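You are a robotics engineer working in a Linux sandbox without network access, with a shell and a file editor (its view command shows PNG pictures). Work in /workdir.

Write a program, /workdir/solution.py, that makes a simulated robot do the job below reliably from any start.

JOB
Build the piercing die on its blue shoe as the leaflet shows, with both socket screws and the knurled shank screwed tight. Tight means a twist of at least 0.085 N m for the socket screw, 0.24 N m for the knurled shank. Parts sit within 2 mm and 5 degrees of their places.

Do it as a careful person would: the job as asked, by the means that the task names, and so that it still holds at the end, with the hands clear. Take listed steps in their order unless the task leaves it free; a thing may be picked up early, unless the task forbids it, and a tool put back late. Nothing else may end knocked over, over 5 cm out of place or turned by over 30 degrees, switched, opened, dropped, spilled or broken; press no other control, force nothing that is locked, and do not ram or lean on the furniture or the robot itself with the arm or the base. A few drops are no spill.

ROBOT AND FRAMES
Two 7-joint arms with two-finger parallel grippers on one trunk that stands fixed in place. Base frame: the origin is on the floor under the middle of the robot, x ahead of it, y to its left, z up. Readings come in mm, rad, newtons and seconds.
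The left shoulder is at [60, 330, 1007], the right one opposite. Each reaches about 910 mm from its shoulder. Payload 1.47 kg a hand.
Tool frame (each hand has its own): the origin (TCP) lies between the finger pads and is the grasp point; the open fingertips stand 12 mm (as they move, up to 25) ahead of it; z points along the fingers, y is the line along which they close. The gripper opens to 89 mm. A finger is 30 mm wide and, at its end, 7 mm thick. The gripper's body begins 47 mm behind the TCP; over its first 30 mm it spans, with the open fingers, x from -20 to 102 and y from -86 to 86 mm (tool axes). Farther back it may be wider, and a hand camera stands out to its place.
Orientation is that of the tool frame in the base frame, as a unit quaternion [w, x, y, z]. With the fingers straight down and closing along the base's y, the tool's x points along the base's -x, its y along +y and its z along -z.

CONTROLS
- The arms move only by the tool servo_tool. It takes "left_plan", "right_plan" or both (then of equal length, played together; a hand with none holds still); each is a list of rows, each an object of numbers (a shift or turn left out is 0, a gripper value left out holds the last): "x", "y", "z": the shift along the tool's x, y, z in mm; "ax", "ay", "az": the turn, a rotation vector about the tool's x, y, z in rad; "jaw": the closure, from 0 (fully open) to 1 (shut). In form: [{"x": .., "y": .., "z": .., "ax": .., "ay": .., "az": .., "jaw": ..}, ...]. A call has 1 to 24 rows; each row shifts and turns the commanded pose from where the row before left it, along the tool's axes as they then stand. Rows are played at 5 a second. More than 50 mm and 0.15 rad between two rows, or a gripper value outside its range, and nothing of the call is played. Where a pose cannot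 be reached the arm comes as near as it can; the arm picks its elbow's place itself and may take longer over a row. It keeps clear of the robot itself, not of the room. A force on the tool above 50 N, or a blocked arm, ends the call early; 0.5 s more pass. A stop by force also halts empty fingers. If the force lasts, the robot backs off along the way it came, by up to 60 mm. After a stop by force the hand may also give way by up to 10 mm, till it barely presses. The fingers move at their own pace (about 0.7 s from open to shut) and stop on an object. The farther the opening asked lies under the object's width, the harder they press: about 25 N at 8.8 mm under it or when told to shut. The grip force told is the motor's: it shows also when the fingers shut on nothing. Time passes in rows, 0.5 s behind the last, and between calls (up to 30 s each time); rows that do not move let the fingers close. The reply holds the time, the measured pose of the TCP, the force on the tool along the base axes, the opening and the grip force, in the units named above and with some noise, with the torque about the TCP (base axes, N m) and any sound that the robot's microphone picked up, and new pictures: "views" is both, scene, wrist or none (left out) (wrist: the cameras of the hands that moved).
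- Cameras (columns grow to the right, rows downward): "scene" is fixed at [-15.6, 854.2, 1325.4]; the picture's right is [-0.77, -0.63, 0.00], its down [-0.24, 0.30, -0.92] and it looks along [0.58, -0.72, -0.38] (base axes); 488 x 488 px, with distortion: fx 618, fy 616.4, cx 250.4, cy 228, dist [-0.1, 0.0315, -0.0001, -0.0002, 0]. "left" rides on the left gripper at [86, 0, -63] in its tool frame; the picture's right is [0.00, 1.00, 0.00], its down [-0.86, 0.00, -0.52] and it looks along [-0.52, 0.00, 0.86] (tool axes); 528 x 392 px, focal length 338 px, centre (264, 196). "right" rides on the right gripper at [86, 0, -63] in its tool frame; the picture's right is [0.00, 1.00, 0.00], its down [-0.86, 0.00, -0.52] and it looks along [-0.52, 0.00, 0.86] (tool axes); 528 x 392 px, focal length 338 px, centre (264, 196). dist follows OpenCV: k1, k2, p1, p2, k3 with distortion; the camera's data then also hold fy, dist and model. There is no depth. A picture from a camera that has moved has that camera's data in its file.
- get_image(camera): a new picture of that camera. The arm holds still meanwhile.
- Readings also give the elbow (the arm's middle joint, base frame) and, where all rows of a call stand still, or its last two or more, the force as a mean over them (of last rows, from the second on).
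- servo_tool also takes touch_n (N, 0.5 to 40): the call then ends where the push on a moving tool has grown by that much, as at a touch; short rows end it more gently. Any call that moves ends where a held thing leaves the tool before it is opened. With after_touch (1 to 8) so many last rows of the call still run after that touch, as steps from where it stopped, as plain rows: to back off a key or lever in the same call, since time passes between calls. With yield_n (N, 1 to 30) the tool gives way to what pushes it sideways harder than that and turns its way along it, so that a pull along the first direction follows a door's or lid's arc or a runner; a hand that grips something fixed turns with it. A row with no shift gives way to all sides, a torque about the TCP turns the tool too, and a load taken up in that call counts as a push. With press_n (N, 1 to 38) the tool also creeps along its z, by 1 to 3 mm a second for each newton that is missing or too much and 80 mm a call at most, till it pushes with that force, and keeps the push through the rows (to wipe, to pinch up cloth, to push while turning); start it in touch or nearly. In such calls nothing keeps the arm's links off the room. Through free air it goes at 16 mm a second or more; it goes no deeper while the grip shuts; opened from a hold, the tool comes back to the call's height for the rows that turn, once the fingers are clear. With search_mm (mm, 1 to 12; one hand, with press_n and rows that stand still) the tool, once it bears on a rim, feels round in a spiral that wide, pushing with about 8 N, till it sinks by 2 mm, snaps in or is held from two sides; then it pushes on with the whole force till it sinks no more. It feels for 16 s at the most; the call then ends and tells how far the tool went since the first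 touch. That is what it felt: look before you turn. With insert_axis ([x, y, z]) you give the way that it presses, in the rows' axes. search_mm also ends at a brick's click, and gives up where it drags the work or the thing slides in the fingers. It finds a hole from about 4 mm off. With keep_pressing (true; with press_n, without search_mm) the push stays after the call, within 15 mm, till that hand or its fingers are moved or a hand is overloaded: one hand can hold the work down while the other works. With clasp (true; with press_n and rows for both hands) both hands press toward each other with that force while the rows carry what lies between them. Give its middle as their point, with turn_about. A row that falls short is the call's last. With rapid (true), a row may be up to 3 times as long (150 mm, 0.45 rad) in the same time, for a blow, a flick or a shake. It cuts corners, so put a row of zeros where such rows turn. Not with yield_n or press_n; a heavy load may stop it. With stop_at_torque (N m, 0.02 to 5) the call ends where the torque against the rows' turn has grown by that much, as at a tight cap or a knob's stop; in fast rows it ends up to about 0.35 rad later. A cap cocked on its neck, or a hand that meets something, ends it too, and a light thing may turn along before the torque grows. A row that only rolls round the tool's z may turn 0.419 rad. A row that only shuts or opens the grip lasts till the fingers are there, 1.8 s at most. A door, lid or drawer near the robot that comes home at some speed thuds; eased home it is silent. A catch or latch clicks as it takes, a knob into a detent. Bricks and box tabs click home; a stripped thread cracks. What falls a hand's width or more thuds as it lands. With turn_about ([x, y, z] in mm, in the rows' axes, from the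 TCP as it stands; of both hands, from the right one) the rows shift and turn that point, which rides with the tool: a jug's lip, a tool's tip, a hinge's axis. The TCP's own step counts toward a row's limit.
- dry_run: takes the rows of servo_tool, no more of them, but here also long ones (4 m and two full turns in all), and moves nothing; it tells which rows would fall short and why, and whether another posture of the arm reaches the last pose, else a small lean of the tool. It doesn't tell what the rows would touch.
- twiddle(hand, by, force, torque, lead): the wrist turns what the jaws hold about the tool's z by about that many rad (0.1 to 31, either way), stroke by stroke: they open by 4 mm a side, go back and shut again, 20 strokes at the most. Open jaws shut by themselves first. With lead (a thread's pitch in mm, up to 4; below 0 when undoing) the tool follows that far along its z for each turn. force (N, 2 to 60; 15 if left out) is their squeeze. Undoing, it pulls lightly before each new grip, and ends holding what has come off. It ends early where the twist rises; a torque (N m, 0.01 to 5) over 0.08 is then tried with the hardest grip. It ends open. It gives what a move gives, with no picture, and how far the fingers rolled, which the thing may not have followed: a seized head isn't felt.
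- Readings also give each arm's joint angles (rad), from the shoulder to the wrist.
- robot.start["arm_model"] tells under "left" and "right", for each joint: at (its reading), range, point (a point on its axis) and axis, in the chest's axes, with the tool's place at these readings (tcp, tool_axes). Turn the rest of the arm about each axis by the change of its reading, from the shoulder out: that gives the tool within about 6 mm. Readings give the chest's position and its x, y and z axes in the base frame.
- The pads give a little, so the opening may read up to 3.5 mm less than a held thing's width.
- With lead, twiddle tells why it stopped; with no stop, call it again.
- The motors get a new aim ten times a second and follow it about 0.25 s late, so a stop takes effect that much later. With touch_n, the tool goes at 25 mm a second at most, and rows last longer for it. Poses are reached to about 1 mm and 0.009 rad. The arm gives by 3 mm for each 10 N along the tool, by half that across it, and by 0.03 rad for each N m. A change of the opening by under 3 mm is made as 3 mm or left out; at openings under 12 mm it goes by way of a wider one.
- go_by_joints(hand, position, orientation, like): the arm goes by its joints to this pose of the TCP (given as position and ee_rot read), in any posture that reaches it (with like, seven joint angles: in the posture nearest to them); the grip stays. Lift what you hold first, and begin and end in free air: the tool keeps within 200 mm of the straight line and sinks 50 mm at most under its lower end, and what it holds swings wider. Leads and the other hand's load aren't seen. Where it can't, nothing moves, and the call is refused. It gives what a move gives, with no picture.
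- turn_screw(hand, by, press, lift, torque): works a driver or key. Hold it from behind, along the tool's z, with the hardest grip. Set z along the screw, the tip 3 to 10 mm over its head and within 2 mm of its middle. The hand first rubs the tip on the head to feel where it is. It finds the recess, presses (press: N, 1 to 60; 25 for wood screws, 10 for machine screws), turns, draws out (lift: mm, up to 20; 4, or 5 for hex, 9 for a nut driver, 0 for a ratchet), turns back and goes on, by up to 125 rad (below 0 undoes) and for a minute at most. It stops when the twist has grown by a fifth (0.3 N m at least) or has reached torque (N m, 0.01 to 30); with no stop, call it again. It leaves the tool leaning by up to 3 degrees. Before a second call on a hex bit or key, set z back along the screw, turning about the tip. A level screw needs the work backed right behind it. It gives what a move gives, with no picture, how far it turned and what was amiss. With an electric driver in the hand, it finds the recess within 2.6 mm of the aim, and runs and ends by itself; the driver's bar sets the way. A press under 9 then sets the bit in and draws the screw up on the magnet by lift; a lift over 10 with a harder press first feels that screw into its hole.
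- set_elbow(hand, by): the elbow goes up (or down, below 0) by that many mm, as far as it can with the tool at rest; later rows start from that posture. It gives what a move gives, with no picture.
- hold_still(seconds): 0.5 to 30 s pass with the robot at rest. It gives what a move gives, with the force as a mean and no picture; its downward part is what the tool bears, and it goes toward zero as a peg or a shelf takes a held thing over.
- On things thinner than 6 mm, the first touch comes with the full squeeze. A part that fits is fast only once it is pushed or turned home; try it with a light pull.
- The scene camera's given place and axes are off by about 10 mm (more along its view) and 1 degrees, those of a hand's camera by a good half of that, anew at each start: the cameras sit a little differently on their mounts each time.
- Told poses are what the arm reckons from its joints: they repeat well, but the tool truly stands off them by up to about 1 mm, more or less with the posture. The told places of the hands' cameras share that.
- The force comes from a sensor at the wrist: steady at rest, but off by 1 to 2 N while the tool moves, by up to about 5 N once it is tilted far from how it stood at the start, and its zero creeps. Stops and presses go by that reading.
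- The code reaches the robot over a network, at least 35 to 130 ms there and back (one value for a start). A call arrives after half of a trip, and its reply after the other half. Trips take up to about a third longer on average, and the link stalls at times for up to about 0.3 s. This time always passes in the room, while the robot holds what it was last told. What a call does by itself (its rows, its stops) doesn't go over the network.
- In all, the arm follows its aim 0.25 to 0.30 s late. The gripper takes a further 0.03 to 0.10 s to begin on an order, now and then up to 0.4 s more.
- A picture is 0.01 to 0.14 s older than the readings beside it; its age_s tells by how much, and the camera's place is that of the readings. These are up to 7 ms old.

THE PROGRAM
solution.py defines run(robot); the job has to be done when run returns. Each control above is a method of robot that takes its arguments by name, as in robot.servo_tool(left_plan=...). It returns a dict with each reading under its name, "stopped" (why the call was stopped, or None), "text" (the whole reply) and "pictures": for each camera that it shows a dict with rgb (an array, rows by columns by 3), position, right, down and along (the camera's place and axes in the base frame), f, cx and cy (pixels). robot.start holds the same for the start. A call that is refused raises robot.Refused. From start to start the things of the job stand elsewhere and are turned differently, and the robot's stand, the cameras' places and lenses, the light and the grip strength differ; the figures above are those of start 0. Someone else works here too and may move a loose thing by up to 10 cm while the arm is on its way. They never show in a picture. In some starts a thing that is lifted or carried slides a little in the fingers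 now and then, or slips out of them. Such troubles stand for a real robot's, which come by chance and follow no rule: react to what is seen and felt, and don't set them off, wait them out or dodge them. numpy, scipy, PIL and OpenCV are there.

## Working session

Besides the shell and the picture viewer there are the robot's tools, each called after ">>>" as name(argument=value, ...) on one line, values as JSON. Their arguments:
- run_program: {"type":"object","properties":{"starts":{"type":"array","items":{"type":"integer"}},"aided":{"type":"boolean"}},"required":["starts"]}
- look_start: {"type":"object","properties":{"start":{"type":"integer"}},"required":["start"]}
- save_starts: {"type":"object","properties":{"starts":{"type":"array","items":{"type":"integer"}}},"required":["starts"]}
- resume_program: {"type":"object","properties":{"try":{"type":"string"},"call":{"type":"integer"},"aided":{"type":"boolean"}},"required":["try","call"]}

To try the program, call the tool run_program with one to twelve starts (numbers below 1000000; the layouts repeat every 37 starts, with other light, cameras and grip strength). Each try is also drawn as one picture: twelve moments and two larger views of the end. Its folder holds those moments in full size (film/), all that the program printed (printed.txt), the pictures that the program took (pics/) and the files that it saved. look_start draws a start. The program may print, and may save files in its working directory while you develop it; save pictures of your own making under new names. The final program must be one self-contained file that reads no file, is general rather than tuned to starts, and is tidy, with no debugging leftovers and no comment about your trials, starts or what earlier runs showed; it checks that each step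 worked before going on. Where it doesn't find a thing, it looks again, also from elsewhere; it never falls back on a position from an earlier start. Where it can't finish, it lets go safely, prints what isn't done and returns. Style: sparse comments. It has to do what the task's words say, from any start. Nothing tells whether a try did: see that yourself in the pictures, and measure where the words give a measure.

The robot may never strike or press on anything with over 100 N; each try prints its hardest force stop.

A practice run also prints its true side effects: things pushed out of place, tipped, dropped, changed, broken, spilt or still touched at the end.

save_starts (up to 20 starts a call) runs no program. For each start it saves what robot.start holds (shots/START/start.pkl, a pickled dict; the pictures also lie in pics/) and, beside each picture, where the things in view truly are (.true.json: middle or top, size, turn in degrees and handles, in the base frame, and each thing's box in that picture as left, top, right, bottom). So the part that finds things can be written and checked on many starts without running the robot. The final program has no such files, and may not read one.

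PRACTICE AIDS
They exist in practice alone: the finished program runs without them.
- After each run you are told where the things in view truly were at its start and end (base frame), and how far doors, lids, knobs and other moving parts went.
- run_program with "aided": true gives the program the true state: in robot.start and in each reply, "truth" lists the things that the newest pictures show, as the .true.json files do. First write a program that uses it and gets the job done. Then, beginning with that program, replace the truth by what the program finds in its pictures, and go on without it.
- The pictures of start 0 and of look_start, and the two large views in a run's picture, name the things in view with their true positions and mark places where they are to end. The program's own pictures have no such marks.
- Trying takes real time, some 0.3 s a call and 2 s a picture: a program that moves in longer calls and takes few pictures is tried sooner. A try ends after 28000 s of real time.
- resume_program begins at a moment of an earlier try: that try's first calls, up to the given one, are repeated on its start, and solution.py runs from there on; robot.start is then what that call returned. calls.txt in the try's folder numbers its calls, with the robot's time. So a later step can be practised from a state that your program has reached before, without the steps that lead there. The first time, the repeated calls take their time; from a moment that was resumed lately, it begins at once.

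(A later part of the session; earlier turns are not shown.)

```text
go right [690 -30 850] err [-0.4  0.3 -0.2] [0.0014 0.0014 0.0029] t 31.1 F [-0.1, -0.1, 0.5] [0.0, 0.04, 0.01] w 88.7 [0.723, 0.639, -0.34, 1.833, -0.454, 0.033, 0.789] [] real 3.7

start 5: the program ran to its end; ended at 32 s after 13 calls; force stops 0; side effects: none; picture: runs/006_start5/film.png
truly, at the start (base frame, mm): die block middle [549.0, 144.0, 747.0], turned -96.0 degrees; stripper bridge middle [550.0, -285.0, 746.0], turned -80.0 degrees; punch plate middle [871.0, 104.0, 758.0], turned -84.0 degrees; backing plate middle [817.0, -126.0, 757.0], turned -97.0 degrees; guide pillar middle [739.0, 253.0, 796.0], turned -95.0 degrees; die spring middle [583.0, 52.0, 765.0], turned -102.0 degrees; steel dowel middle [680.0, 263.0, 768.0], turned -95.0 degrees; die bush middle [636.0, 14.0, 747.0], turned -103.0 degrees; piercing punch middle [664.0, -270.0, 765.0], turned -93.0 degrees; guide pillar middle [733.0, 174.0, 796.0], turned -95.0 degrees; die spring middle [686.0, -207.0, 765.0], turned -83.0 degrees; steel dowel middle [676.0, 219.0, 768.0], turned -95.0 degrees; die bush middle [589.0, -138.0, 747.0], turned -118.0 degrees; piercing punch middle [662.0, -315.0, 765.0], turned -93.0 degrees; socket screw middle [660.0, -360.0, 765.0], turned -93.0 degrees; socket screw middle [720.0, -363.0, 765.0], turned -93.0 degrees
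truly, at the end (base frame, mm): die block middle [549.0, 144.0, 747.0], turned -96.0 degrees; stripper bridge middle [550.0, -285.0, 746.0], turned -80.0 degrees; punch plate middle [871.0, 104.0, 758.0], turned -84.0 degrees; backing plate middle [817.0, -126.0, 757.0], turned -97.0 degrees; guide pillar middle [739.0, 253.0, 796.0], turned -95.0 degrees; die spring middle [583.0, 52.0, 765.0], turned -102.0 degrees; steel dowel middle [680.0, 263.0, 768.0], turned -95.0 degrees; die bush middle [636.0, 14.0, 747.0], turned -103.0 degrees; guide pillar middle [733.0, 174.0, 796.0], turned -95.0 degrees; steel dowel middle [676.0, 219.0, 768.0], turned -95.0 degrees; die bush middle [589.0, -138.0, 747.0], turned -118.0 degrees; knurled shank middle [672.0, 174.0, 780.0], turned -95.0 degrees; die shoe middle [710.0, -50.0, 751.0], turned -90.0 degrees; plate rest middle [817.0, -126.0, 746.0], turned -97.0 degrees; plate rest middle [871.0, 104.0, 746.0], turned -84.0 degrees; pin block middle [706.0, 216.0, 751.0], turned -95.0 degrees
1, 0.2, 0.0] [-0.03, 0.01, -0.01] w 88.8 [0.264, 0.065, -0.054, 1.991, -0.166, 0.616, 0.323] [] real 6.0
go left [760 150 960] err [ 0.2 -0.2  0.5] [-0.0012 -0.      0.0038] t 11.0 F [0.3, -0.1, 0.3] [0.01, 0.05, 0.01] w 88.8 [0.305, 0.515, -0.042, 1.609, -0.342, 0.431, 0.548] [] real 4.0
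go right [ 760 -210  960] err [-0.4 -0.3 -0.1] [ 0.0013 -0.      0.0025] t 11.0 F [0.2, 0.2, 0.3] [-0.03, 0.05, 0.02] w 88.8 [0.248, 0.466, -0.079, 1.7, -0.204, 0.363, 0.353] [] real 4.0
go left [680 -30 900] err [0.1 0.  0.1] [-0.0025 -0.0001  0.0015] t 13.6 F [-0.1, 0.2, -0.1] [-0.03, -0.01, 0.0] w 88.8 [0.38, 0.606, 0.176, 1.611, -0.316, 0.424, 0.318] [] real 5.5
go right [ 560 -330  950] err [0.4 0.3 0.3] [ 0.     -0.0022  0.    ] t 13.6 F [0.0, 0.1, 0.2] [-0.01, 0.02, 0.01] w 88.8 [0.096, -0.148, -0.098, 2.475, -0.042, 0.288, 0.033] [] real 5.5
go left [680 -10 850] err [0.1 0.  0.2] [0.0015 0.0022 0.    ] t 15.4 F [0.1, 0.1, 0.0] [-0.02, 0.01, 0.0] w 88.8 [-0.093, 0.827, 0.677, 1.559, -0.218, 0.508, -0.651] [] real 4.6
go left [660 -40 860] err [-0.1 -0.4 -0.1] [-0.0005 -0.0019 -0.001 ] t 18.3 F [0.4, -0.4, 0.2] [0.04, 0.05, 0.02] w 88.8 [0.6, 0.787, 0.0, 1.267, -0.234, 0.909, 0.904] [] real 5.9
go left [690 -30 850] err [ 0.2 -0.1 -0.6] [-0.0004  0.0008  0.001 ] t 20.1 F [0.9, 0.4, -0.2] [-0.04, 0.06, -0.06] w 88.8 [0.801, 0.731, -0.394, 1.716, -0.696, -0.028, 1.047] [] real 4.6
go left [640   0 940] err [-0.2  0.   0.1] [-0.005  -0.002  -0.0009] t 21.5 F [0.3, -0.1, 0.3] [0.0, 0.05, 0.01] w 88.8 [0.518, 0.394, 0.03, 1.789, -0.41, 0.492, 0.686] [] real 4.1
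go right [680 -50 920] err [-0.1 -1.1  0.3] [-0.0003 -0.0027 -0.0045] t 24.4 F [0.6, 0.0, 0.3] [-0.02, 0.11, 0.04] w 88.8 [0.319, 0.45, 0.112, 1.796, -0.101, 0.374, 0.058] [] real 7.1
go left [560 260 950] err [-0.4 -0.7 -0.2] [-0.0039 -0.0003 -0.001 ] t 24.4 F [-0.4, -0.1, 0.2] [0.01, -0.04, 0.01] w 88.8 [0.278, -0.131, -0.138, 2.449, -0.269, 0.312, 0.372] [] real 7.1
go right [680 -50 880] err [-0.5  0.   0.5] [-0.0048  0.0001 -0.0009] t 27.0 F [0.4, -0.3, 0.2] [0.0, 0.07, 0.04] w 88.8 [-0.134, 0.656, 0.586, 1.665, 0.07, 0.546, -0.901] [] real 6.0
go right [660 -30 860] err [-0.7 -0.2  0.2] [-0.0008  0.0002 -0.0032] t 29.9 F [0.3, 0.0, -0.2] [-0.01, 0.03, 0.01] w 88.8 [0.6, 0.648, -0.12, 1.515, -0.129, 0.785, 0.771] [] real 7.2
go right [690 -30 850] err [-0.1 -0.6  0.3] [ 0.0024 -0.0023  0.0009] t 31.5 F [0.1, 0.1, -0.2] [-0.03, 0.0, 0.02] w 88.8 [0.724, 0.639, -0.342, 1.834, -0.452, 0.031, 0.787] [] real 4.1

start 6: the program ran to its end; ended at 30 s after 13 calls; force stops 0; side effects: none; picture: runs/006_start6/film.png
truly, at the start (base frame, mm): die block middle [573.0, 176.0, 747.0], turned -110.0 degrees; stripper bridge middle [547.0, -276.0, 746.0], turned -101.0 degrees; punch plate middle [882.0, 83.0, 758.0], turned -85.0 degrees; backing plate middle [822.0, -173.0, 757.0], turned -99.0 degrees; guide pillar middle [756.0, 192.0, 796.0], turned -115.0 degrees; die spring middle [552.0, -5.0, 765.0], turned -56.0 degrees; steel dowel middle [704.0, 222.0, 768.0], turned -115.0 degrees; die bush middle [613.0, -31.0, 747.0], turned -83.0 degrees; piercing punch middle [684.0, -252.0, 765.0], turned -98.0 degrees; guide pillar middle [722.0, 120.0, 796.0], turned -115.0 degrees; die spring middle [606.0, -171.0, 765.0], turned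 -79.0 degrees; steel dowel middle [685.0, 182.0, 768.0], turned -115.0 degrees; die bush middle [590.0, -84.0, 747.0], turned -98.0 degrees; piercing punch middle [678.0, -297.0, 765.0], turned -98.0 degrees; socket screw middle [672.0, -341.0, 765.0], turned -98.0 degrees; socket screw middle [732.0, -349.0, 765.0], turned -98.0 degrees
truly, at the end (base frame, mm): die block middle [573.0, 176.0, 747.0], turned -110.0 degrees; stripper bridge middle [547.0, -276.0, 746.0], turned -101.0 degrees; punch plate middle [882.0, 83.0, 758.0], turned -85.0 degrees; backing plate middle [822.0, -173.0, 757.0], turned -99.0 degrees; guide pillar middle [756.0, 192.0, 796.0], turned -115.0 degrees; die spring middle [552.0, -5.0, 765.0], turned -56.0 degrees; steel dowel middle [704.0, 222.0, 768.0], turned -115.0 degrees; die bush middle [613.0, -31.0, 747.0], turned -83.0 degrees; piercing punch middle [684.0, -252.0, 765.0], turned -98.0 degrees; guide pillar middle [722.0, 120.0, 796.0], turned -115.0 degrees; die spring middle [606.0, -171.0, 765.0], turned -79.0 degrees; steel dowel middle [685.0, 182.0, 768.0], turned -115.0 degrees; die bush middle [590.0, -84.0, 747.0], turned -98.0 degrees; piercing punch middle [678.0, -297.0, 765.0], turned -98.0 degrees; socket screw middle [672.0, -341.0, 765.0], turned -98.0 degrees; socket screw middle [732.0, -349.0, 765.0], turned -98.0 degrees
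, 0.3, 0.2] [-0.03, 0.03, -0.01] w 88.7 [0.272, 0.063, -0.063, 1.997, -0.164, 0.609, 0.323] [] real 4.6
go left [760 150 960] err [-0.6  0.3 -0.4] [ 0.0013 -0.      0.0025] t 11.0 F [1.2, 0.1, 0.4] [0.0, 0.19, -0.01] w 88.7 [0.316, 0.513, -0.054, 1.616, -0.335, 0.426, 0.543] [] real 4.0
go right [ 760 -210  960] err [ 0.3 -0.2 -0.2] [ 0.0013 -0.0019  0.0025] t 11.0 F [0.1, 0.0, 0.1] [0.01, 0.02, 0.01] w 88.7 [0.253, 0.468, -0.086, 1.698, -0.197, 0.363, 0.349] [] real 4.0
go left [680 -30 900] err [0. 0. 0.] [0.0022 0.0009 0.0005] t 13.0 F [0.8, 0.7, 0.1] [-0.07, 0.11, -0.07] w 88.7 [0.393, 0.604, 0.162, 1.609, -0.309, 0.428, 0.316] [] real 5.7
go right [ 560 -330  950] err [-0.4  0.1 -0.6] [-0.0005 -0.0003  0.0019] t 13.0 F [0.1, 0.0, 0.1] [0.0, 0.01, 0.01] w 88.7 [0.106, -0.148, -0.108, 2.478, -0.042, 0.29, 0.03] [] real 5.7
go left [680 -10 850] err [-0.1  0.1  0. ] [ 0.0039 -0.0022 -0.0015] t 14.9 F [0.8, 0.4, 0.2] [-0.03, 0.1, -0.07] w 88.7 [-0.086, 0.822, 0.667, 1.562, -0.208, 0.503, -0.66] [] real 5.6
go left [660 -40 860] err [-0.3 -0.2 -0.3] [ 0.005  -0.0017  0.0039] t 17.8 F [0.7, 0.1, 0.2] [-0.03, 0.09, -0.01] w 88.7 [0.609, 0.791, -0.01, 1.262, -0.229, 0.915, 0.904] [] real 6.8
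go left [690 -30 850] err [-0.3  0.4 -0.2] [-0.0005 -0.0055 -0.0008] t 19.6 F [1.5, 0.7, 0.5] [-0.05, 0.19, -0.1] w 88.7 [0.815, 0.733, -0.412, 1.723, -0.688, -0.042, 1.044] [] real 4.5
go left [640   0 940] err [-0.6  0.5 -0.7] [-0.0005 -0.0004 -0.0018] t 20.9 F [0.9, 0.9, -0.3] [-0.12, 0.1, -0.07] w 88.7 [0.527, 0.396, 0.021, 1.787, -0.403, 0.497, 0.679] [] real 3.5
go right [680 -50 920] err [-0.3  0.5  0.2] [ 0.     -0.0026  0.0016] t 23.2 F [0.0, -0.5, 0.4] [0.05, 0.02, 0.03] w 88.7 [0.328, 0.45, 0.103, 1.794, -0.089, 0.374, 0.047] [] real 6.1
go left [560 260 950] err [-0.5  0.1 -0.5] [-0.0024  0.0016  0.0014] t 23.2 F [1.1, 0.2, -0.1] [-0.02, 0.13, -0.01] w 88.7 [0.288, -0.131, -0.15, 2.449, -0.279, 0.316, 0.379] [] real 6.1
go right [680 -50 880] err [ 0.1 -1.  -0.1] [ 0.0016  0.0019 -0.0015] t 25.2 F [-0.1, -0.2, 0.0] [0.02, -0.01, 0.0] w 88.7 [-0.131, 0.656, 0.579, 1.663, 0.087, 0.546, -0.915] [] real 4.7
go right [660 -30 860] err [0.  0.3 0.4] [-0.0011  0.0002 -0.0013] t 28.1 F [0.1, 0.1, 0.2] [0.0, 0.02, 0.0] w 88.7 [0.609, 0.649, -0.133, 1.51, -0.12, 0.787, 0.764] [] real 7.7
go right [690 -30 850] err [-0.1  0.3  0.1] [-0.0019  0.0037 -0.0004] t 29.7 F [0.3, -0.2, 0.2] [0.02, 0.06, 0.03] w 88.7 [0.731, 0.639, -0.346, 1.831, -0.435, 0.04, 0.775] [] real 4.1

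start 7: the program ran to its end; ended at 29 s after 13 calls; force stops 0; side effects: none; picture: runs/006_start7/film.png
truly, at the start (base frame, mm): die block middle [574.0, 172.0, 747.0], turned -64.0 degrees; stripper bridge middle [580.0, -297.0, 746.0], turned -111.0 degrees; punch plate middle [849.0, 113.0, 758.0], turned -103.0 degrees; backing plate middle [861.0, -209.0, 757.0], turned -83.0 degrees; guide pillar middle [731.0, 232.0, 796.0], turned -83.0 degrees; die spring middle [531.0, -84.0, 765.0], turned -118.0 degrees; steel dowel middle [671.0, 230.0, 768.0], turned -83.0 degrees; die bush middle [570.0, 22.0, 747.0], turned -106.0 degrees; piercing punch middle [690.0, -233.0, 765.0], turned -73.0 degrees; guide pillar middle [740.0, 153.0, 796.0], turned -83.0 degrees; die spring middle [567.0, -161.0, 765.0], turned -98.0 degrees; steel dowel middle [676.0, 186.0, 768.0], turned -83.0 degrees; die bush middle [569.0, -14.0, 747.0], turned -67.0 degrees; piercing punch middle [703.0, -276.0, 765.0], turned -73.0 degrees; socket screw middle [716.0, -319.0, 765.0], turned -73.0 degrees; socket screw middle [774.0, -301.0, 765.0], turned -73.0 degrees
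truly, at the end (base frame, mm): die block middle [574.0, 172.0, 747.0], turned -64.0 degrees; stripper bridge middle [580.0, -297.0, 746.0], turned -111.0 degrees; punch plate middle [849.0, 113.0, 758.0], turned -103.0 degrees; backing plate middle [861.0, -209.0, 757.0], turned -83.0 degrees; guide pillar middle [731.0, 232.0, 796.0], turned -83.0 degrees; die spring middle [531.0, -84.0, 765.0], turned -118.0 degrees; steel dowel middle [671.0, 230.0, 768.0], turned -83.0 degrees; die bush middle [570.0, 22.0, 747.0], turned -106.0 degrees; piercing punch middle [690.0, -233.0, 765.0], turned -73.0 degrees; guide pillar middle [740.0, 153.0, 796.0], turned -83.0 degrees; die spring middle [567.0, -161.0, 765.0], turned -98.0 degrees; steel dowel middle [676.0, 186.0, 768.0], turned -83.0 degrees; die bush middle [569.0, -14.0, 747.0], turned -67.0 degrees; piercing punch middle [703.0, -276.0, 765.0], turned -73.0 degrees; socket screw middle [716.0, -319.0, 765.0], turned -73.0 degrees; knurled shank middle [681.0, 141.0, 780.0], turned -83.0 degrees
.01] w 88.7 [0.195, 0.063, 0.016, 1.995, -0.176, 0.609, 0.332] [] real 4.5
go left [760 150 960] err [-0.1  0.4  0. ] [-0.0006 -0.      0.0019] t 10.8 F [0.2, 0.3, 0.4] [-0.03, 0.02, -0.02] w 88.7 [0.337, 0.515, -0.08, 1.614, -0.305, 0.424, 0.524] [] real 4.7
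go right [ 760 -210  960] err [ 0.  -0.3  0.1] [ 0.0006 -0.     -0.0019] t 10.8 F [-0.7, -0.2, 0.5] [0.02, -0.05, 0.03] w 88.7 [0.204, 0.466, -0.03, 1.695, -0.258, 0.372, 0.396] [] real 4.7
go left [680 -30 900] err [ 0.  -0.1 -0.1] [0.0054 0.0001 0.0034] t 12.8 F [0.0, -0.2, -0.1] [0.01, -0.01, 0.02] w 88.7 [0.393, 0.606, 0.162, 1.607, -0.318, 0.431, 0.323] [] real 6.2
go right [ 560 -330  950] err [ 0.  -0.1  0.1] [ 0.0005  0.0016 -0.0019] t 12.8 F [-0.5, -0.1, 0.4] [0.01, -0.06, 0.01] w 88.7 [0.037, -0.148, -0.038, 2.477, -0.014, 0.291, 0.014] [] real 6.2
go left [680 -10 850] err [ 0.5  0.5 -0.2] [ 0.0017 -0.0002  0.0024] t 14.7 F [0.3, -0.1, 0.0] [0.01, 0.03, -0.02] w 88.7 [-0.089, 0.824, 0.67, 1.562, -0.211, 0.501, -0.654] [] real 4.2
go left [660 -40 860] err [-0.6  0.1 -0.2] [ 0.0031  0.0024 -0.0004] t 17.5 F [0.2, -0.2, -0.2] [0.02, 0.03, 0.01] w 88.7 [0.604, 0.791, -0.003, 1.26, -0.229, 0.918, 0.901] [] real 5.9
go left [690 -30 850] err [ 0.2  0.7 -0.7] [-0.0023  0.0011  0.0003] t 19.3 F [0.0, -0.2, 0.0] [0.02, -0.02, 0.03] w 88.7 [0.801, 0.731, -0.396, 1.719, -0.689, -0.037, 1.042] [] real 4.6
go left [640   0 940] err [-0.1 -0.1 -0.4] [-0.0034 -0.0002  0.0015] t 20.7 F [-0.1, 0.2, 0.1] [-0.02, -0.02, -0.01] w 88.7 [0.524, 0.398, 0.024, 1.785, -0.408, 0.497, 0.688] [] real 2.9
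go right [680 -50 920] err [-0.1  0.2 -0.3] [ 0.003   0.     -0.0034] t 23.0 F [-0.4, 0.0, 0.4] [-0.04, -0.05, -0.01] w 88.7 [0.283, 0.454, 0.152, 1.794, -0.134, 0.375, 0.082] [] real 5.2
go left [560 260 950] err [-0.6 -0.1  0.2] [ 0.0019 -0.0003  0.0005] t 23.0 F [0.2, -0.2, 0.2] [0.03, 0.04, 0.02] w 88.7 [0.278, -0.133, -0.14, 2.449, -0.286, 0.316, 0.386] [] real 5.2
go right [680 -50 880] err [ 0.1 -0.4  0.1] [-0.0032  0.0011 -0.0005] t 24.9 F [-0.1, -0.3, 0.2] [0.01, -0.02, 0.0] w 88.7 [-0.138, 0.66, 0.59, 1.663, 0.066, 0.546, -0.901] [] real 3.7
go right [660 -30 860] err [0.1 0.3 0.3] [-0.0019 -0.0059  0.0006] t 27.7 F [-0.2, 0.2, 0.4] [-0.02, -0.03, 0.0] w 88.7 [0.602, 0.648, -0.124, 1.515, -0.133, 0.78, 0.771] [] real 6.6
go right [690 -30 850] err [-0.1 -0.5  0.1] [-0.0014 -0.0026 -0.0004] t 29.3 F [-0.8, -0.1, 0.5] [-0.01, -0.07, 0.01] w 88.7 [0.735, 0.641, -0.353, 1.833, -0.449, 0.033, 0.789] [] real 3.5

start 8: the program ran to its end; ended at 30 s after 13 calls; force stops 0; side effects: none; picture: runs/006_start8/film.png
truly, at the start (base frame, mm): die block middle [537.0, 86.0, 747.0], turned -89.0 degrees; stripper bridge middle [578.0, -236.0, 746.0], turned -54.0 degrees; punch plate middle [866.0, 53.0, 758.0], turned -103.0 degrees; backing plate middle [817.0, -202.0, 757.0], turned -82.0 degrees; guide pillar middle [706.0, 213.0, 796.0], turned -71.0 degrees; die spring middle [620.0, 47.0, 765.0], turned -85.0 degrees; steel dowel middle [647.0, 198.0, 768.0], turned -71.0 degrees; die bush middle [617.0, -2.0, 747.0], turned -64.0 degrees; piercing punch middle [668.0, -225.0, 765.0], turned -90.0 degrees; guide pillar middle [732.0, 138.0, 796.0], turned -71.0 degrees; die spring middle [540.0, -83.0, 765.0], turned -108.0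 degrees; steel dowel middle [662.0, 156.0, 768.0], turned -71.0 degrees; die bush middle [634.0, -113.0, 747.0], turned -67.0 degrees; piercing punch middle [669.0, -270.0, 765.0], turned -90.0 degrees; socket screw middle [669.0, -315.0, 765.0], turned -90.0 degrees; socket screw middle [729.0, -315.0, 765.0], turned -90.0 degrees
truly, at the end (base frame, mm): die block middle [537.0, 86.0, 747.0], turned -89.0 degrees; stripper bridge middle [578.0, -236.0, 746.0], turned -54.0 degrees; punch plate middle [866.0, 53.0, 758.0], turned -103.0 degrees; backing plate middle [817.0, -202.0, 757.0], turned -82.0 degrees; guide pillar middle [706.0, 213.0, 796.0], turned -71.0 degrees; die spring middle [620.0, 47.0, 765.0], turned -85.0 degrees; steel dowel middle [647.0, 198.0, 768.0], turned -71.0 degrees; piercing punch middle [668.0, -225.0, 765.0], turned -90.0 degrees; guide pillar middle [732.0, 138.0, 796.0], turned -71.0 degrees; die spring middle [540.0, -83.0, 765.0], turned -108.0 degrees; steel dowel middle [662.0, 156.0, 768.0], turned -71.0 degrees; piercing punch middle [669.0, -270.0, 765.0], turned -90.0 degrees; knurled shank middle [677.0, 113.0, 780.0], turned -71.0 degrees; die shoe middle [710.0, -50.0, 751.0], turned -90.0 degrees; hex key middle [729.0, -240.0, 802.0], turned -90.0 degrees; pin block middle [690.0, 166.0, 751.0], turned -71.0 degrees
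.0] w 88.8 [0.264, 0.065, -0.054, 1.993, -0.164, 0.614, 0.323] [] real 5.6
go left [760 150 960] err [-0.2  0.3 -0.1] [-0.0006  0.0019  0.0019] t 10.8 F [-0.5, 0.7, -0.3] [-0.1, -0.1, -0.07] w 88.8 [0.312, 0.515, -0.052, 1.613, -0.332, 0.428, 0.539] [] real 4.4
go right [ 760 -210  960] err [-0.3 -0.4  0.3] [ 0.0019 -0.0038  0.0006] t 10.8 F [0.0, 0.1, 0.4] [0.0, 0.04, 0.0] w 88.8 [0.25, 0.466, -0.082, 1.702, -0.208, 0.361, 0.36] [] real 4.4
go left [680 -30 900] err [ 0.1 -0.1 -0.4] [0.0018 0.0015 0.0029] t 12.8 F [-0.1, 0.1, 0.1] [-0.01, -0.01, -0.01] w 88.8 [0.393, 0.606, 0.161, 1.609, -0.311, 0.428, 0.319] [] real 6.6
go right [ 560 -330  950] err [-0.4 -0.2 -0.4] [ 0.0014 -0.0028  0.0025] t 12.8 F [0.1, 0.2, 0.1] [-0.02, 0.03, -0.01] w 88.8 [0.103, -0.15, -0.108, 2.48, -0.033, 0.284, 0.019] [] real 6.6
go left [680 -10 850] err [0.1 0.  0.3] [ 0.0002 -0.0045 -0.0014] t 14.8 F [0.3, -0.2, 0.1] [0.03, 0.05, -0.02] w 88.8 [-0.093, 0.824, 0.672, 1.566, -0.209, 0.497, -0.661] [] real 6.0
go left [660 -40 860] err [-0.4  0.1 -0.3] [ 0.001  -0.002   0.0034] t 17.6 F [0.0, 0.1, -0.1] [-0.02, -0.01, -0.01] w 88.8 [0.607, 0.785, -0.007, 1.271, -0.227, 0.908, 0.904] [] real 8.1
go left [690 -30 850] err [-0.1  0.3 -0.9] [ 0.0037 -0.0016  0.0008] t 19.5 F [-0.1, 0.3, 0.4] [-0.03, 0.0, -0.03] w 88.8 [0.812, 0.733, -0.407, 1.719, -0.684, -0.033, 1.04] [] real 5.0
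go left [640   0 940] err [-0.1 -0.2  0.5] [-0.001  -0.0004  0.0001] t 20.9 F [-0.3, 0.3, 0.3] [-0.05, -0.02, -0.02] w 88.8 [0.524, 0.398, 0.024, 1.782, -0.403, 0.503, 0.681] [] real 3.2
go right [680 -50 920] err [-0.1  0.3  0.5] [-0.0008 -0.0053 -0.0005] t 23.3 F [-0.1, 0.1, 0.1] [-0.01, -0.02, -0.01] w 88.8 [0.326, 0.45, 0.105, 1.794, -0.094, 0.374, 0.049] [] real 6.2
go left [560 260 950] err [-0.8 -0.2 -0.1] [-0.0005  0.0016  0.0019] t 23.3 F [-0.2, 0.5, -0.2] [-0.07, -0.06, -0.04] w 88.8 [0.281, -0.131, -0.143, 2.447, -0.281, 0.318, 0.384] [] real 6.2
go right [680 -50 880] err [ 0.1 -0.1 -0.2] [ 0.0004 -0.0035 -0.0029] t 25.2 F [-0.2, 0.1, 0.0] [-0.02, -0.03, -0.01] w 88.8 [-0.131, 0.656, 0.581, 1.669, 0.082, 0.536, -0.909] [] real 4.2
go right [660 -30 860] err [-0.1 -0.2  0.6] [ 0.0023 -0.0043  0.0011] t 28.1 F [-0.1, 0.0, 0.2] [0.01, 0.0, 0.0] w 88.8 [0.604, 0.644, -0.127, 1.522, -0.124, 0.773, 0.764] [] real 6.9
go right [690 -30 850] err [ 0.2 -0.6  0. ] [-0.0007 -0.0026 -0.0023] t 29.7 F [-0.1, 0.3, 0.2] [-0.03, 0.01, -0.02] w 88.8 [0.738, 0.642, -0.356, 1.833, -0.44, 0.03, 0.785] [] real 3.7

start 9: the program ran to its end; ended at 29 s after 13 calls; force stops 0; side effects: none; picture: runs/006_start9/film.png
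truly, at the start (base frame, mm): die block middle [569.0, 170.0, 747.0], turned -92.0 degrees; stripper bridge middle [576.0, -280.0, 746.0], turned -77.0 degrees; punch plate middle [876.0, 94.0, 758.0], turned -99.0 degrees; backing plate middle [844.0, -174.0, 757.0], turned -98.0 degrees; guide pillar middle [717.0, 265.0, 796.0], turned -76.0 degrees; die spring middle [607.0, 24.0, 765.0], turned -119.0 degrees; steel dowel middle [657.0, 256.0, 768.0], turned -76.0 degrees; die bush middle [602.0, -152.0, 747.0], turned -119.0 degrees; piercing punch middle [676.0, -272.0, 765.0], turned -88.0 degrees; guide pillar middle [736.0, 188.0, 796.0], turned -76.0 degrees; die spring middle [662.0, -195.0, 765.0], turned -98.0 degrees; steel dowel middle [668.0, 212.0, 768.0], turned -76.0 degrees; die bush middle [604.0, -113.0, 747.0], turned -77.0 degrees; piercing punch middle [677.0, -317.0, 765.0], turned -88.0 degrees; socket screw middle [679.0, -362.0, 765.0], turned -88.0 degrees; socket screw middle [739.0, -360.0, 765.0], turned -88.0 degrees
truly, at the end (base frame, mm): die block middle [569.0, 170.0, 747.0], turned -92.0 degrees; stripper bridge middle [576.0, -280.0, 746.0], turned -77.0 degrees; punch plate middle [876.0, 94.0, 758.0], turned -99.0 degrees; backing plate middle [844.0, -174.0, 757.0], turned -98.0 degrees; guide pillar middle [717.0, 265.0, 796.0], turned -76.0 degrees; die spring middle [607.0, 24.0, 765.0], turned -119.0 degrees; steel dowel middle [657.0, 256.0, 768.0], turned -76.0 degrees; die bush middle [602.0, -152.0, 747.0], turned -119.0 degrees; piercing punch middle [676.0, -272.0, 765.0], turned -88.0 degrees; guide pillar middle [736.0, 188.0, 796.0], turned -76.0 degrees; die spring middle [662.0, -195.0, 765.0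], turned -98.0 degrees; steel dowel middle [668.0, 212.0, 768.0], turned -76.0 degrees; die bush middle [604.0, -113.0, 747.0], turned -77.0 degrees; piercing punch middle [677.0, -317.0, 765.0], turned -88.0 degrees; socket screw middle [679.0, -362.0, 765.0], turned -88.0 degrees; socket screw middle [739.0, -360.0, 765.0], turned -88.0 degrees
0.13, -0.02, -0.06] w 88.7 [0.222, 0.065, -0.012, 1.991, -0.168, 0.616, 0.325] [] real 5.6
go left [760 150 960] err [0.1 0.6 0.1] [0.0019 0.0044 0.0006] t 10.3 F [-0.2, 0.0, 0.5] [0.01, 0.01, -0.01] w 88.7 [0.304, 0.515, -0.04, 1.609, -0.339, 0.433, 0.539] [] real 3.9
go right [ 760 -210  960] err [0.1 0.3 0.4] [ 0.0006  0.0019 -0.0019] t 10.3 F [0.1, 0.6, 0.4] [-0.11, 0.0, -0.06] w 88.7 [0.223, 0.468, -0.051, 1.693, -0.241, 0.372, 0.382] [] real 3.9
go left [680 -30 900] err [-0.4  0.1  0. ] [ 0.0028 -0.0052  0.0014] t 12.3 F [0.0, 0.3, 0.2] [-0.03, 0.02, -0.02] w 88.7 [0.389, 0.602, 0.166, 1.616, -0.323, 0.421, 0.325] [] real 5.7
go right [ 560 -330  950] err [-0.2 -0.1 -0.6] [ 0.0019 -0.0022  0.0005] t 12.3 F [0.2, 0.6, 0.1] [-0.11, 0.0, -0.05] w 88.7 [0.059, -0.148, -0.063, 2.478, -0.019, 0.286, 0.012] [] real 5.7
go left [680 -10 850] err [ 0.3  0.4 -0.2] [-0.0026  0.0002  0.0018] t 14.3 F [-0.1, -0.4, 0.0] [0.06, -0.01, 0.03] w 88.7 [-0.096, 0.827, 0.679, 1.562, -0.215, 0.503, -0.656] [] real 4.5
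go left [660 -40 860] err [-0.1 -0.2  0.5] [ 0.0016 -0.0059  0.0014] t 17.2 F [-0.1, -0.2, -0.1] [0.03, -0.03, 0.01] w 88.7 [0.604, 0.785, -0.002, 1.269, -0.236, 0.909, 0.908] [] real 6.8
go left [690 -30 850] err [-0.4 -0.1 -0.6] [ 0.0016 -0.0039 -0.0001] t 19.2 F [0.3, 0.1, 0.2] [0.0, 0.06, -0.02] w 88.7 [0.81, 0.733, -0.407, 1.717, -0.702, -0.038, 1.054] [] real 5.5
go left [640   0 940] err [-0.5 -0.4  0.4] [ 0.0001 -0.0043  0.0026] t 20.6 F [-0.3, 0.1, 0.3] [0.0, -0.01, 0.0] w 88.7 [0.522, 0.396, 0.028, 1.787, -0.419, 0.497, 0.696] [] real 3.0
go right [680 -50 920] err [-0.1  0.1  0.1] [-0.0041  0.0004 -0.0011] t 23.0 F [-0.2, 0.8, 0.1] [-0.13, -0.06, -0.05] w 88.7 [0.298, 0.454, 0.136, 1.787, -0.124, 0.384, 0.072] [] real 5.4
go left [560 260 950] err [-0.1  0.2 -0.2] [0.0009 0.006  0.0044] t 23.0 F [-0.1, 0.0, -0.1] [0.0, -0.02, 0.0] w 88.7 [0.274, -0.129, -0.134, 2.443, -0.276, 0.321, 0.379] [] real 5.4
go right [680 -50 880] err [-0.3 -0.5  0.2] [-0.0017 -0.0048 -0.0017] t 24.9 F [-0.5, 0.5, 0.3] [-0.11, -0.08, -0.03] w 88.7 [-0.155, 0.663, 0.611, 1.67, 0.044, 0.538, -0.885] [] real 4.9
go right [660 -30 860] err [0.1 0.1 0.9] [ 0.0025 -0.0021  0.0012] t 27.7 F [0.1, 0.3, 0.1] [-0.05, 0.0, -0.02] w 88.7 [0.585, 0.646, -0.101, 1.515, -0.147, 0.784, 0.777] [] real 7.8
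go right [690 -30 850] err [0.1 0.1 0.4] [-0.0005  0.0012  0.0023] t 29.3 F [0.1, 0.9, 0.3] [-0.15, -0.02, -0.08] w 88.7 [0.71, 0.637, -0.326, 1.827, -0.478, 0.042, 0.806] [] real 3.4

start 11: the program ran to its end; ended at 29 s after 13 calls; force stops 0; side effects: none; picture: runs/006_start11/film.png
truly, at the start (base frame, mm): die block middle [574.0, 164.0, 747.0], turned -102.0 degrees; stripper bridge middle [594.0, -276.0, 746.0], turned -107.0 degrees; punch plate middle [850.0, 95.0, 758.0], turned -94.0 degrees; backing plate middle [820.0, -224.0, 757.0], turned -88.0 degrees; guide pillar middle [725.0, 249.0, 796.0], turned -68.0 degrees; die spring middle [561.0, 55.0, 765.0], turned -110.0 degrees; steel dowel middle [668.0, 232.0, 768.0], turned -68.0 degrees; die bush middle [623.0, -33.0, 747.0], turned -108.0 degrees; piercing punch middle [686.0, -227.0, 765.0], turned -92.0 degrees; guide pillar middle [755.0, 175.0, 796.0], turned -68.0 degrees; die spring middle [540.0, -138.0, 765.0], turned -73.0 degrees; steel dowel middle [684.0, 190.0, 768.0], turned -68.0 degrees; die bush middle [578.0, -91.0, 747.0], turned -59.0 degrees; piercing punch middle [685.0, -272.0, 765.0], turned -92.0 degrees; socket screw middle [683.0, -317.0, 765.0], turned -92.0 degrees; socket screw middle [743.0, -319.0, 765.0], turned -92.0 degrees
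truly, at the end (base frame, mm): die block middle [574.0, 164.0, 747.0], turned -102.0 degrees; stripper bridge middle [594.0, -276.0, 746.0], turned -107.0 degrees; punch plate middle [850.0, 95.0, 758.0], turned -94.0 degrees; backing plate middle [820.0, -224.0, 757.0], turned -88.0 degrees; guide pillar middle [725.0, 249.0, 796.0], turned -68.0 degrees; die spring middle [561.0, 55.0, 765.0], turned -110.0 degrees; steel dowel middle [668.0, 232.0, 768.0], turned -68.0 degrees; die bush middle [623.0, -33.0, 747.0], turned -108.0 degrees; piercing punch middle [686.0, -227.0, 765.0], turned -92.0 degrees; guide pillar middle [755.0, 175.0, 796.0], turned -68.0 degrees; die spring middle [540.0, -138.0, 765.0], turned -73.0 degrees; steel dowel middle [684.0, 190.0, 768.0], turned -68.0 degrees; die bush middle [578.0, -91.0, 747.0], turned -59.0 degrees; piercing punch middle [685.0, -272.0, 765.0], turned -92.0 degrees; socket screw middle [683.0, -317.0, 765.0], turned -92.0 degrees; socket screw middle [743.0, -319.0, 765.0], turned -92.0 degrees
5] [-0.03, 0.02, -0.01] w 88.8 [0.271, 0.063, -0.059, 1.995, -0.173, 0.613, 0.326] [] real 5.4
go left [760 150 960] err [0.1 0.4 0.4] [-0.0006 -0.      0.0019] t 9.9 F [0.2, 0.2, 0.2] [-0.04, 0.03, -0.02] w 88.8 [0.291, 0.515, -0.026, 1.611, -0.356, 0.431, 0.553] [] real 4.8
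go right [ 760 -210  960] err [ 0.2 -0.6 -0.4] [-0.0012  0.0019  0.0038] t 9.9 F [0.0, -0.4, 0.2] [0.02, 0.02, 0.02] w 88.8 [0.251, 0.469, -0.084, 1.695, -0.201, 0.368, 0.349] [] real 4.8
go left [680 -30 900] err [-0.2  0.3  0.3] [0.0027 0.0032 0.0009] t 11.8 F [0.0, 0.4, -0.5] [-0.06, -0.07, -0.04] w 88.8 [0.372, 0.607, 0.188, 1.606, -0.332, 0.435, 0.326] [] real 6.5
go right [ 560 -330  950] err [-0.4 -0.3 -0.6] [ 0.0019 -0.0047  0.0005] t 11.8 F [-0.4, -0.3, 0.3] [0.01, -0.02, 0.01] w 88.8 [0.11, -0.15, -0.113, 2.482, -0.038, 0.283, 0.024] [] real 6.5
go left [680 -10 850] err [ 0.3 -0.1  0.2] [-0.0041  0.0006 -0.0013] t 13.7 F [0.0, 0.1, -0.4] [-0.01, -0.02, 0.0] w 88.8 [-0.105, 0.834, 0.689, 1.56, -0.23, 0.504, -0.648] [] real 6.2
go left [660 -40 860] err [-0.2  0.1 -0.6] [ 0.0038 -0.0058 -0.0003] t 16.4 F [0.2, 0.0, -0.3] [0.0, 0.01, 0.01] w 88.8 [0.595, 0.785, 0.01, 1.274, -0.248, 0.906, 0.911] [] real 6.0
go left [690 -30 850] err [ 0.1 -0.3 -0.4] [ 0.0019 -0.0013  0.    ] t 18.2 F [0.3, -0.2, -0.1] [0.02, 0.01, 0.0] w 88.8 [0.796, 0.73, -0.389, 1.712, -0.721, -0.026, 1.063] [] real 4.6
go left [640   0 940] err [-1.2  0.3 -1.5] [-0.0003  0.0015 -0.0019] t 19.4 F [0.0, 0.4, -0.5] [-0.05, -0.05, -0.02] w 88.8 [0.51, 0.396, 0.04, 1.787, -0.417, 0.501, 0.689] [] real 2.5
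go right [680 -50 920] err [ 0.7 -1.2  0.3] [-0.0007  0.0032  0.0001] t 22.3 F [0.0, -0.8, 0.8] [0.04, 0.08, 0.03] w 88.8 [0.321, 0.454, 0.108, 1.787, -0.087, 0.386, 0.042] [] real 6.1
go left [560 260 950] err [ 0.4 -1.2  0.2] [ 0.     -0.0022  0.    ] t 22.3 F [0.2, 0.0, -0.2] [-0.01, 0.0, 0.0] w 88.8 [0.264, -0.129, -0.124, 2.447, -0.276, 0.312, 0.377] [] real 6.1
go right [680 -50 880] err [ 0.2 -0.3  0.4] [-0.002   0.0002 -0.0034] t 24.9 F [0.1, -1.1, 0.5] [0.07, 0.04, 0.02] w 88.8 [-0.126, 0.654, 0.576, 1.663, 0.084, 0.546, -0.908] [] real 5.8
go right [660 -30 860] err [-0.5  0.   0.1] [ 0.0025 -0.0021  0.0012] t 27.7 F [0.0, -0.4, 0.2] [0.04, 0.02, 0.01] w 88.8 [0.607, 0.646, -0.131, 1.517, -0.122, 0.78, 0.764] [] real 6.8
go right [690 -30 850] err [0.  0.2 0.5] [-0.0012  0.0037 -0.0023] t 29.3 F [-0.5, -0.5, 0.7] [0.01, 0.02, 0.01] w 88.8 [0.731, 0.639, -0.346, 1.831, -0.435, 0.04, 0.777] [] real 3.3

start 21: the program ran to its end; ended at 28 s after 13 calls; force stops 0; side effects: none; picture: runs/006_start21/film.png
truly, at the start (base frame, mm): die block middle [563.0, 147.0, 747.0], turned -64.0 degrees; stripper bridge middle [572.0, -307.0, 746.0], turned -65.0 degrees; punch plate middle [854.0, 70.0, 758.0], turned -63.0 degrees; backing plate middle [821.0, -174.0, 757.0], turned -89.0 degrees; guide pillar middle [716.0, 208.0, 796.0], turned -76.0 degrees; die spring middle [549.0, 25.0, 765.0], turned -111.0 degrees; steel dowel middle [656.0, 198.0, 768.0], turned -76.0 degrees; die bush middle [561.0, -42.0, 747.0], turned -74.0 degrees; piercing punch middle [668.0, -274.0, 765.0], turned -81.0 degrees; guide pillar middle [735.0, 130.0, 796.0], turned -76.0 degrees; die spring middle [627.0, -181.0, 765.0], turned -77.0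 degrees; steel dowel middle [667.0, 154.0, 768.0], turned -76.0 degrees; piercing punch middle [675.0, -318.0, 765.0], turned -81.0 degrees; socket screw middle [683.0, -363.0, 765.0], turned -81.0 degrees; socket screw middle [742.0, -353.0, 765.0], turned -81.0 degrees; knurled shank middle [678.0, 111.0, 780.0], turned -76.0 degrees
truly, at the end (base frame, mm): die block middle [563.0, 147.0, 747.0], turned -64.0 degrees; stripper bridge middle [572.0, -307.0, 746.0], turned -65.0 degrees; punch plate middle [854.0, 70.0, 758.0], turned -63.0 degrees; backing plate middle [821.0, -174.0, 757.0], turned -89.0 degrees; guide pillar middle [716.0, 208.0, 796.0], turned -76.0 degrees; die spring middle [549.0, 25.0, 765.0], turned -111.0 degrees; steel dowel middle [656.0, 198.0, 768.0], turned -76.0 degrees; die bush middle [561.0, -42.0, 747.0], turned -74.0 degrees; piercing punch middle [668.0, -274.0, 765.0], turned -81.0 degrees; guide pillar middle [735.0, 130.0, 796.0], turned -76.0 degrees; die spring middle [627.0, -181.0, 765.0], turned -77.0 degrees; steel dowel middle [667.0, 154.0, 768.0], turned -76.0 degrees; piercing punch middle [675.0, -318.0, 765.0], turned -81.0 degrees; socket screw middle [683.0, -363.0, 765.0], turned -81.0 degrees; socket screw middle [742.0, -353.0, 765.0], turned -81.0 degrees; knurled shank middle [678.0, 111.0, 780.0], turned -76.0 degrees
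.04, 0.03] w 88.8 [0.208, 0.065, 0.002, 1.995, -0.166, 0.611, 0.325] [] real 4.7
go left [760 150 960] err [ 0.   0.4 -0.1] [0.0038 0.0019 0.0012] t 9.5 F [-0.2, 0.1, 0.1] [-0.01, -0.02, -0.04] w 88.8 [0.314, 0.517, -0.052, 1.609, -0.335, 0.431, 0.539] [] real 3.9
go right [ 760 -210  960] err [-0.3 -0.5 -0.1] [-0.0025  0.0019  0.0013] t 9.5 F [0.1, -0.5, 0.2] [0.05, 0.04, 0.04] w 88.8 [0.211, 0.468, -0.038, 1.695, -0.25, 0.374, 0.386] [] real 3.9
go left [680 -30 900] err [-0.5 -1.4 -0.7] [-0.0002 -0.0031 -0.002 ] t 11.4 F [-0.2, 0.0, -0.4] [-0.04, -0.04, -0.03] w 88.8 [0.394, 0.604, 0.161, 1.613, -0.314, 0.421, 0.319] [] real 5.5
go right [ 560 -330  950] err [-0.3 -0.7 -0.6] [ 0.0024 -0.0003 -0.0014] t 11.4 F [-0.1, -0.4, 0.0] [0.06, -0.01, 0.03] w 88.8 [0.047, -0.148, -0.049, 2.477, -0.014, 0.29, 0.01] [] real 5.5
go left [680 -10 850] err [0.5 0.1 0.2] [-0.0035 -0.0021 -0.0006] t 13.3 F [0.2, -0.3, -0.1] [-0.01, 0.03, -0.03] w 88.8 [-0.091, 0.826, 0.672, 1.564, -0.206, 0.497, -0.663] [] real 4.0
go left [660 -40 860] err [ 0.  -0.5  0.1] [-0.0005 -0.0019 -0.001 ] t 16.2 F [-0.3, -0.3, 0.1] [0.04, -0.04, -0.01] w 88.8 [0.606, 0.787, -0.007, 1.265, -0.229, 0.909, 0.901] [] real 7.1
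go left [690 -30 850] err [ 0.1  0.2 -0.5] [ 0.0021  0.0024 -0.0046] t 18.1 F [-0.1, 0.2, -0.2] [-0.05, -0.02, -0.05] w 88.8 [0.794, 0.73, -0.386, 1.716, -0.688, -0.028, 1.03] [] real 4.7
go left [640   0 940] err [-0.7  0.  -0.4] [ 0.0027 -0.0026  0.0012] t 19.3 F [-0.3, -0.3, -0.7] [0.02, -0.07, 0.0] w 88.8 [0.532, 0.396, 0.017, 1.787, -0.41, 0.497, 0.688] [] real 3.6
go right [680 -50 920] err [-0.1  0.3  0. ] [ 0.0043 -0.0017  0.0007] t 21.8 F [-0.1, -0.4, 0.2] [0.05, 0.0, 0.03] w 88.8 [0.283, 0.454, 0.152, 1.794, -0.127, 0.374, 0.073] [] real 7.0
go left [560 260 950] err [-0.1  0.1 -0.1] [-0.0025 -0.0028  0.0014] t 21.8 F [0.0, 0.0, -0.2] [-0.02, -0.01, -0.04] w 88.8 [0.288, -0.131, -0.15, 2.45, -0.281, 0.309, 0.379] [] real 7.0
go right [680 -50 880] err [-0.3 -0.1  0.2] [ 0.0033 -0.0045 -0.0017] t 23.6 F [0.2, -0.4, 0.7] [0.0, 0.05, 0.03] w 88.8 [-0.147, 0.66, 0.6, 1.672, 0.065, 0.534, -0.902] [] real 4.9
go right [660 -30 860] err [-0.3 -0.2  0.2] [ 0.0053  0.0017 -0.0025] t 26.5 F [-0.1, -0.1, 0.0] [0.02, 0.0, 0.01] w 88.8 [0.592, 0.646, -0.113, 1.515, -0.131, 0.782, 0.77] [] real 8.2
go right [690 -30 850] err [-0.2  0.1 -0.1] [-0.0001 -0.0032  0.0023] t 28.2 F [0.3, -0.6, 0.3] [0.06, 0.07, 0.07] w 88.8 [0.73, 0.641, -0.347, 1.833, -0.463, 0.03, 0.801] [] real 4.7
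```

```bash
cd /workdir; cut -c1-260 runs/*_start21/printed.txt
```

```text
joints left [-0.5 -0.4 -0.8] [-0.0023 -0.0006  0.0016] 3.2 [0.23, -0.134, -0.007, 2.154, -0.11, 0.784, 0.29] [] real 5.2
joints right [-0.1  0.3 -0.1] [-0.002  -0.0049 -0.0003] 6.4 [0.192, -0.154, -0.031, 2.173, -0.089, 0.777, 0.213] [] real 7.0
go left [ 640  150 1020] err [-0.6 -0.8 -0.8] [-0.0005 -0.0003  0.0019] t 7.9 F [-0.3, 0.4, -0.4] [-0.06, -0.06, -0.06] w 88.8 [0.284, 0.127, 0.059, 1.911, -0.276, 0.658, 0.524] [] real 4.7
go right [ 640 -220 1020] err [ 0.   0.3 -0.9] [ 0.0024  0.0041 -0.0015] t 7.9 F [0.3, -0.4, -0.2] [0.05, 0.04, 0.03] w 88.8 [0.208, 0.065, 0.002, 1.995, -0.166, 0.611, 0.325] [] real 4.7
go left [760 150 960] err [ 0.   0.4 -0.1] [0.0038 0.0019 0.0012] t 9.5 F [-0.2, 0.1, 0.1] [-0.01, -0.02, -0.04] w 88.8 [0.314, 0.517, -0.052, 1.609, -0.335, 0.431, 0.539] [] real 3.9
go right [ 760 -210  960] err [-0.3 -0.5 -0.1] [-0.0025  0.0019  0.0013] t 9.5 F [0.1, -0.5, 0.2] [0.05, 0.04, 0.04] w 88.8 [0.211, 0.468, -0.038, 1.695, -0.25, 0.374, 0.386] [] real 3.9
go left [680 -30 900] err [-0.5 -1.4 -0.7] [-0.0002 -0.0031 -0.002 ] t 11.4 F [-0.2, 0.0, -0.4] [-0.04, -0.04, -0.03] w 88.8 [0.394, 0.604, 0.161, 1.613, -0.314, 0.421, 0.319] [] real 5.5
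go right [ 560 -330  950] err [-0.3 -0.7 -0.6] [ 0.0024 -0.0003 -0.0014] t 11.4 F [-0.1, -0.4, 0.0] [0.06, -0.01, 0.03] w 88.8 [0.047, -0.148, -0.049, 2.477, -0.014, 0.29, 0.01] [] real 5.5
go left [680 -10 850] err [0.5 0.1 0.2] [-0.0035 -0.0021 -0.0006] t 13.3 F [0.2, -0.3, -0.1] [-0.01, 0.03, -0.03] w 88.8 [-0.091, 0.826, 0.672, 1.564, -0.206, 0.497, -0.663] [] real 4.0
go left [660 -40 860] err [ 0.  -0.5  0.1] [-0.0005 -0.0019 -0.001 ] t 16.2 F [-0.3, -0.3, 0.1] [0.04, -0.04, -0.01] w 88.8 [0.606, 0.787, -0.007, 1.265, -0.229, 0.909, 0.901] [] real 7.1
go left [690 -30 850] err [ 0.1  0.2 -0.5] [ 0.0021  0.0024 -0.0046] t 18.1 F [-0.1, 0.2, -0.2] [-0.05, -0.02, -0.05] w 88.8 [0.794, 0.73, -0.386, 1.716, -0.688, -0.028, 1.03] [] real 4.7
go left [640   0 940] err [-0.7  0.  -0.4] [ 0.0027 -0.0026  0.0012] t 19.3 F [-0.3, -0.3, -0.7] [0.02, -0.07, 0.0] w 88.8 [0.532, 0.396, 0.017, 1.787, -0.41, 0.497, 0.688] [] real 3.6
go right [680 -50 920] err [-0.1  0.3  0. ] [ 0.0043 -0.0017  0.0007] t 21.8 F [-0.1, -0.4, 0.2] [0.05, 0.0, 0.03] w 88.8 [0.283, 0.454, 0.152, 1.794, -0.127, 0.374, 0.073] [] real 7.0
go left [560 260 950] err [-0.1  0.1 -0.1] [-0.0025 -0.0028  0.0014] t 21.8 F [0.0, 0.0, -0.2] [-0.02, -0.01, -0.04] w 88.8 [0.288, -0.131, -0.15, 2.45, -0.281, 0.309, 0.379] [] real 7.0
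go right [680 -50 880] err [-0.3 -0.1  0.2] [ 0.0033 -0.0045 -0.0017] t 23.6 F [0.2, -0.4, 0.7] [0.0, 0.05, 0.03] w 88.8 [-0.147, 0.66, 0.6, 1.672, 0.065, 0.534, -0.902] [] real 4.9
go right [660 -30 860] err [-0.3 -0.2  0.2] [ 0.0053  0.0017 -0.0025] t 26.5 F [-0.1, -0.1, 0.0] [0.02, 0.0, 0.01] w 88.8 [0.592, 0.646, -0.113, 1.515, -0.131, 0.782, 0.77] [] real 8.2
go right [690 -30 850] err [-0.2  0.1 -0.1] [-0.0001 -0.0032  0.0023] t 28.2 F [0.3, -0.6, 0.3] [0.06, 0.07, 0.07] w 88.8 [0.73, 0.641, -0.347, 1.833, -0.463, 0.03, 0.801] [] real 4.7
```

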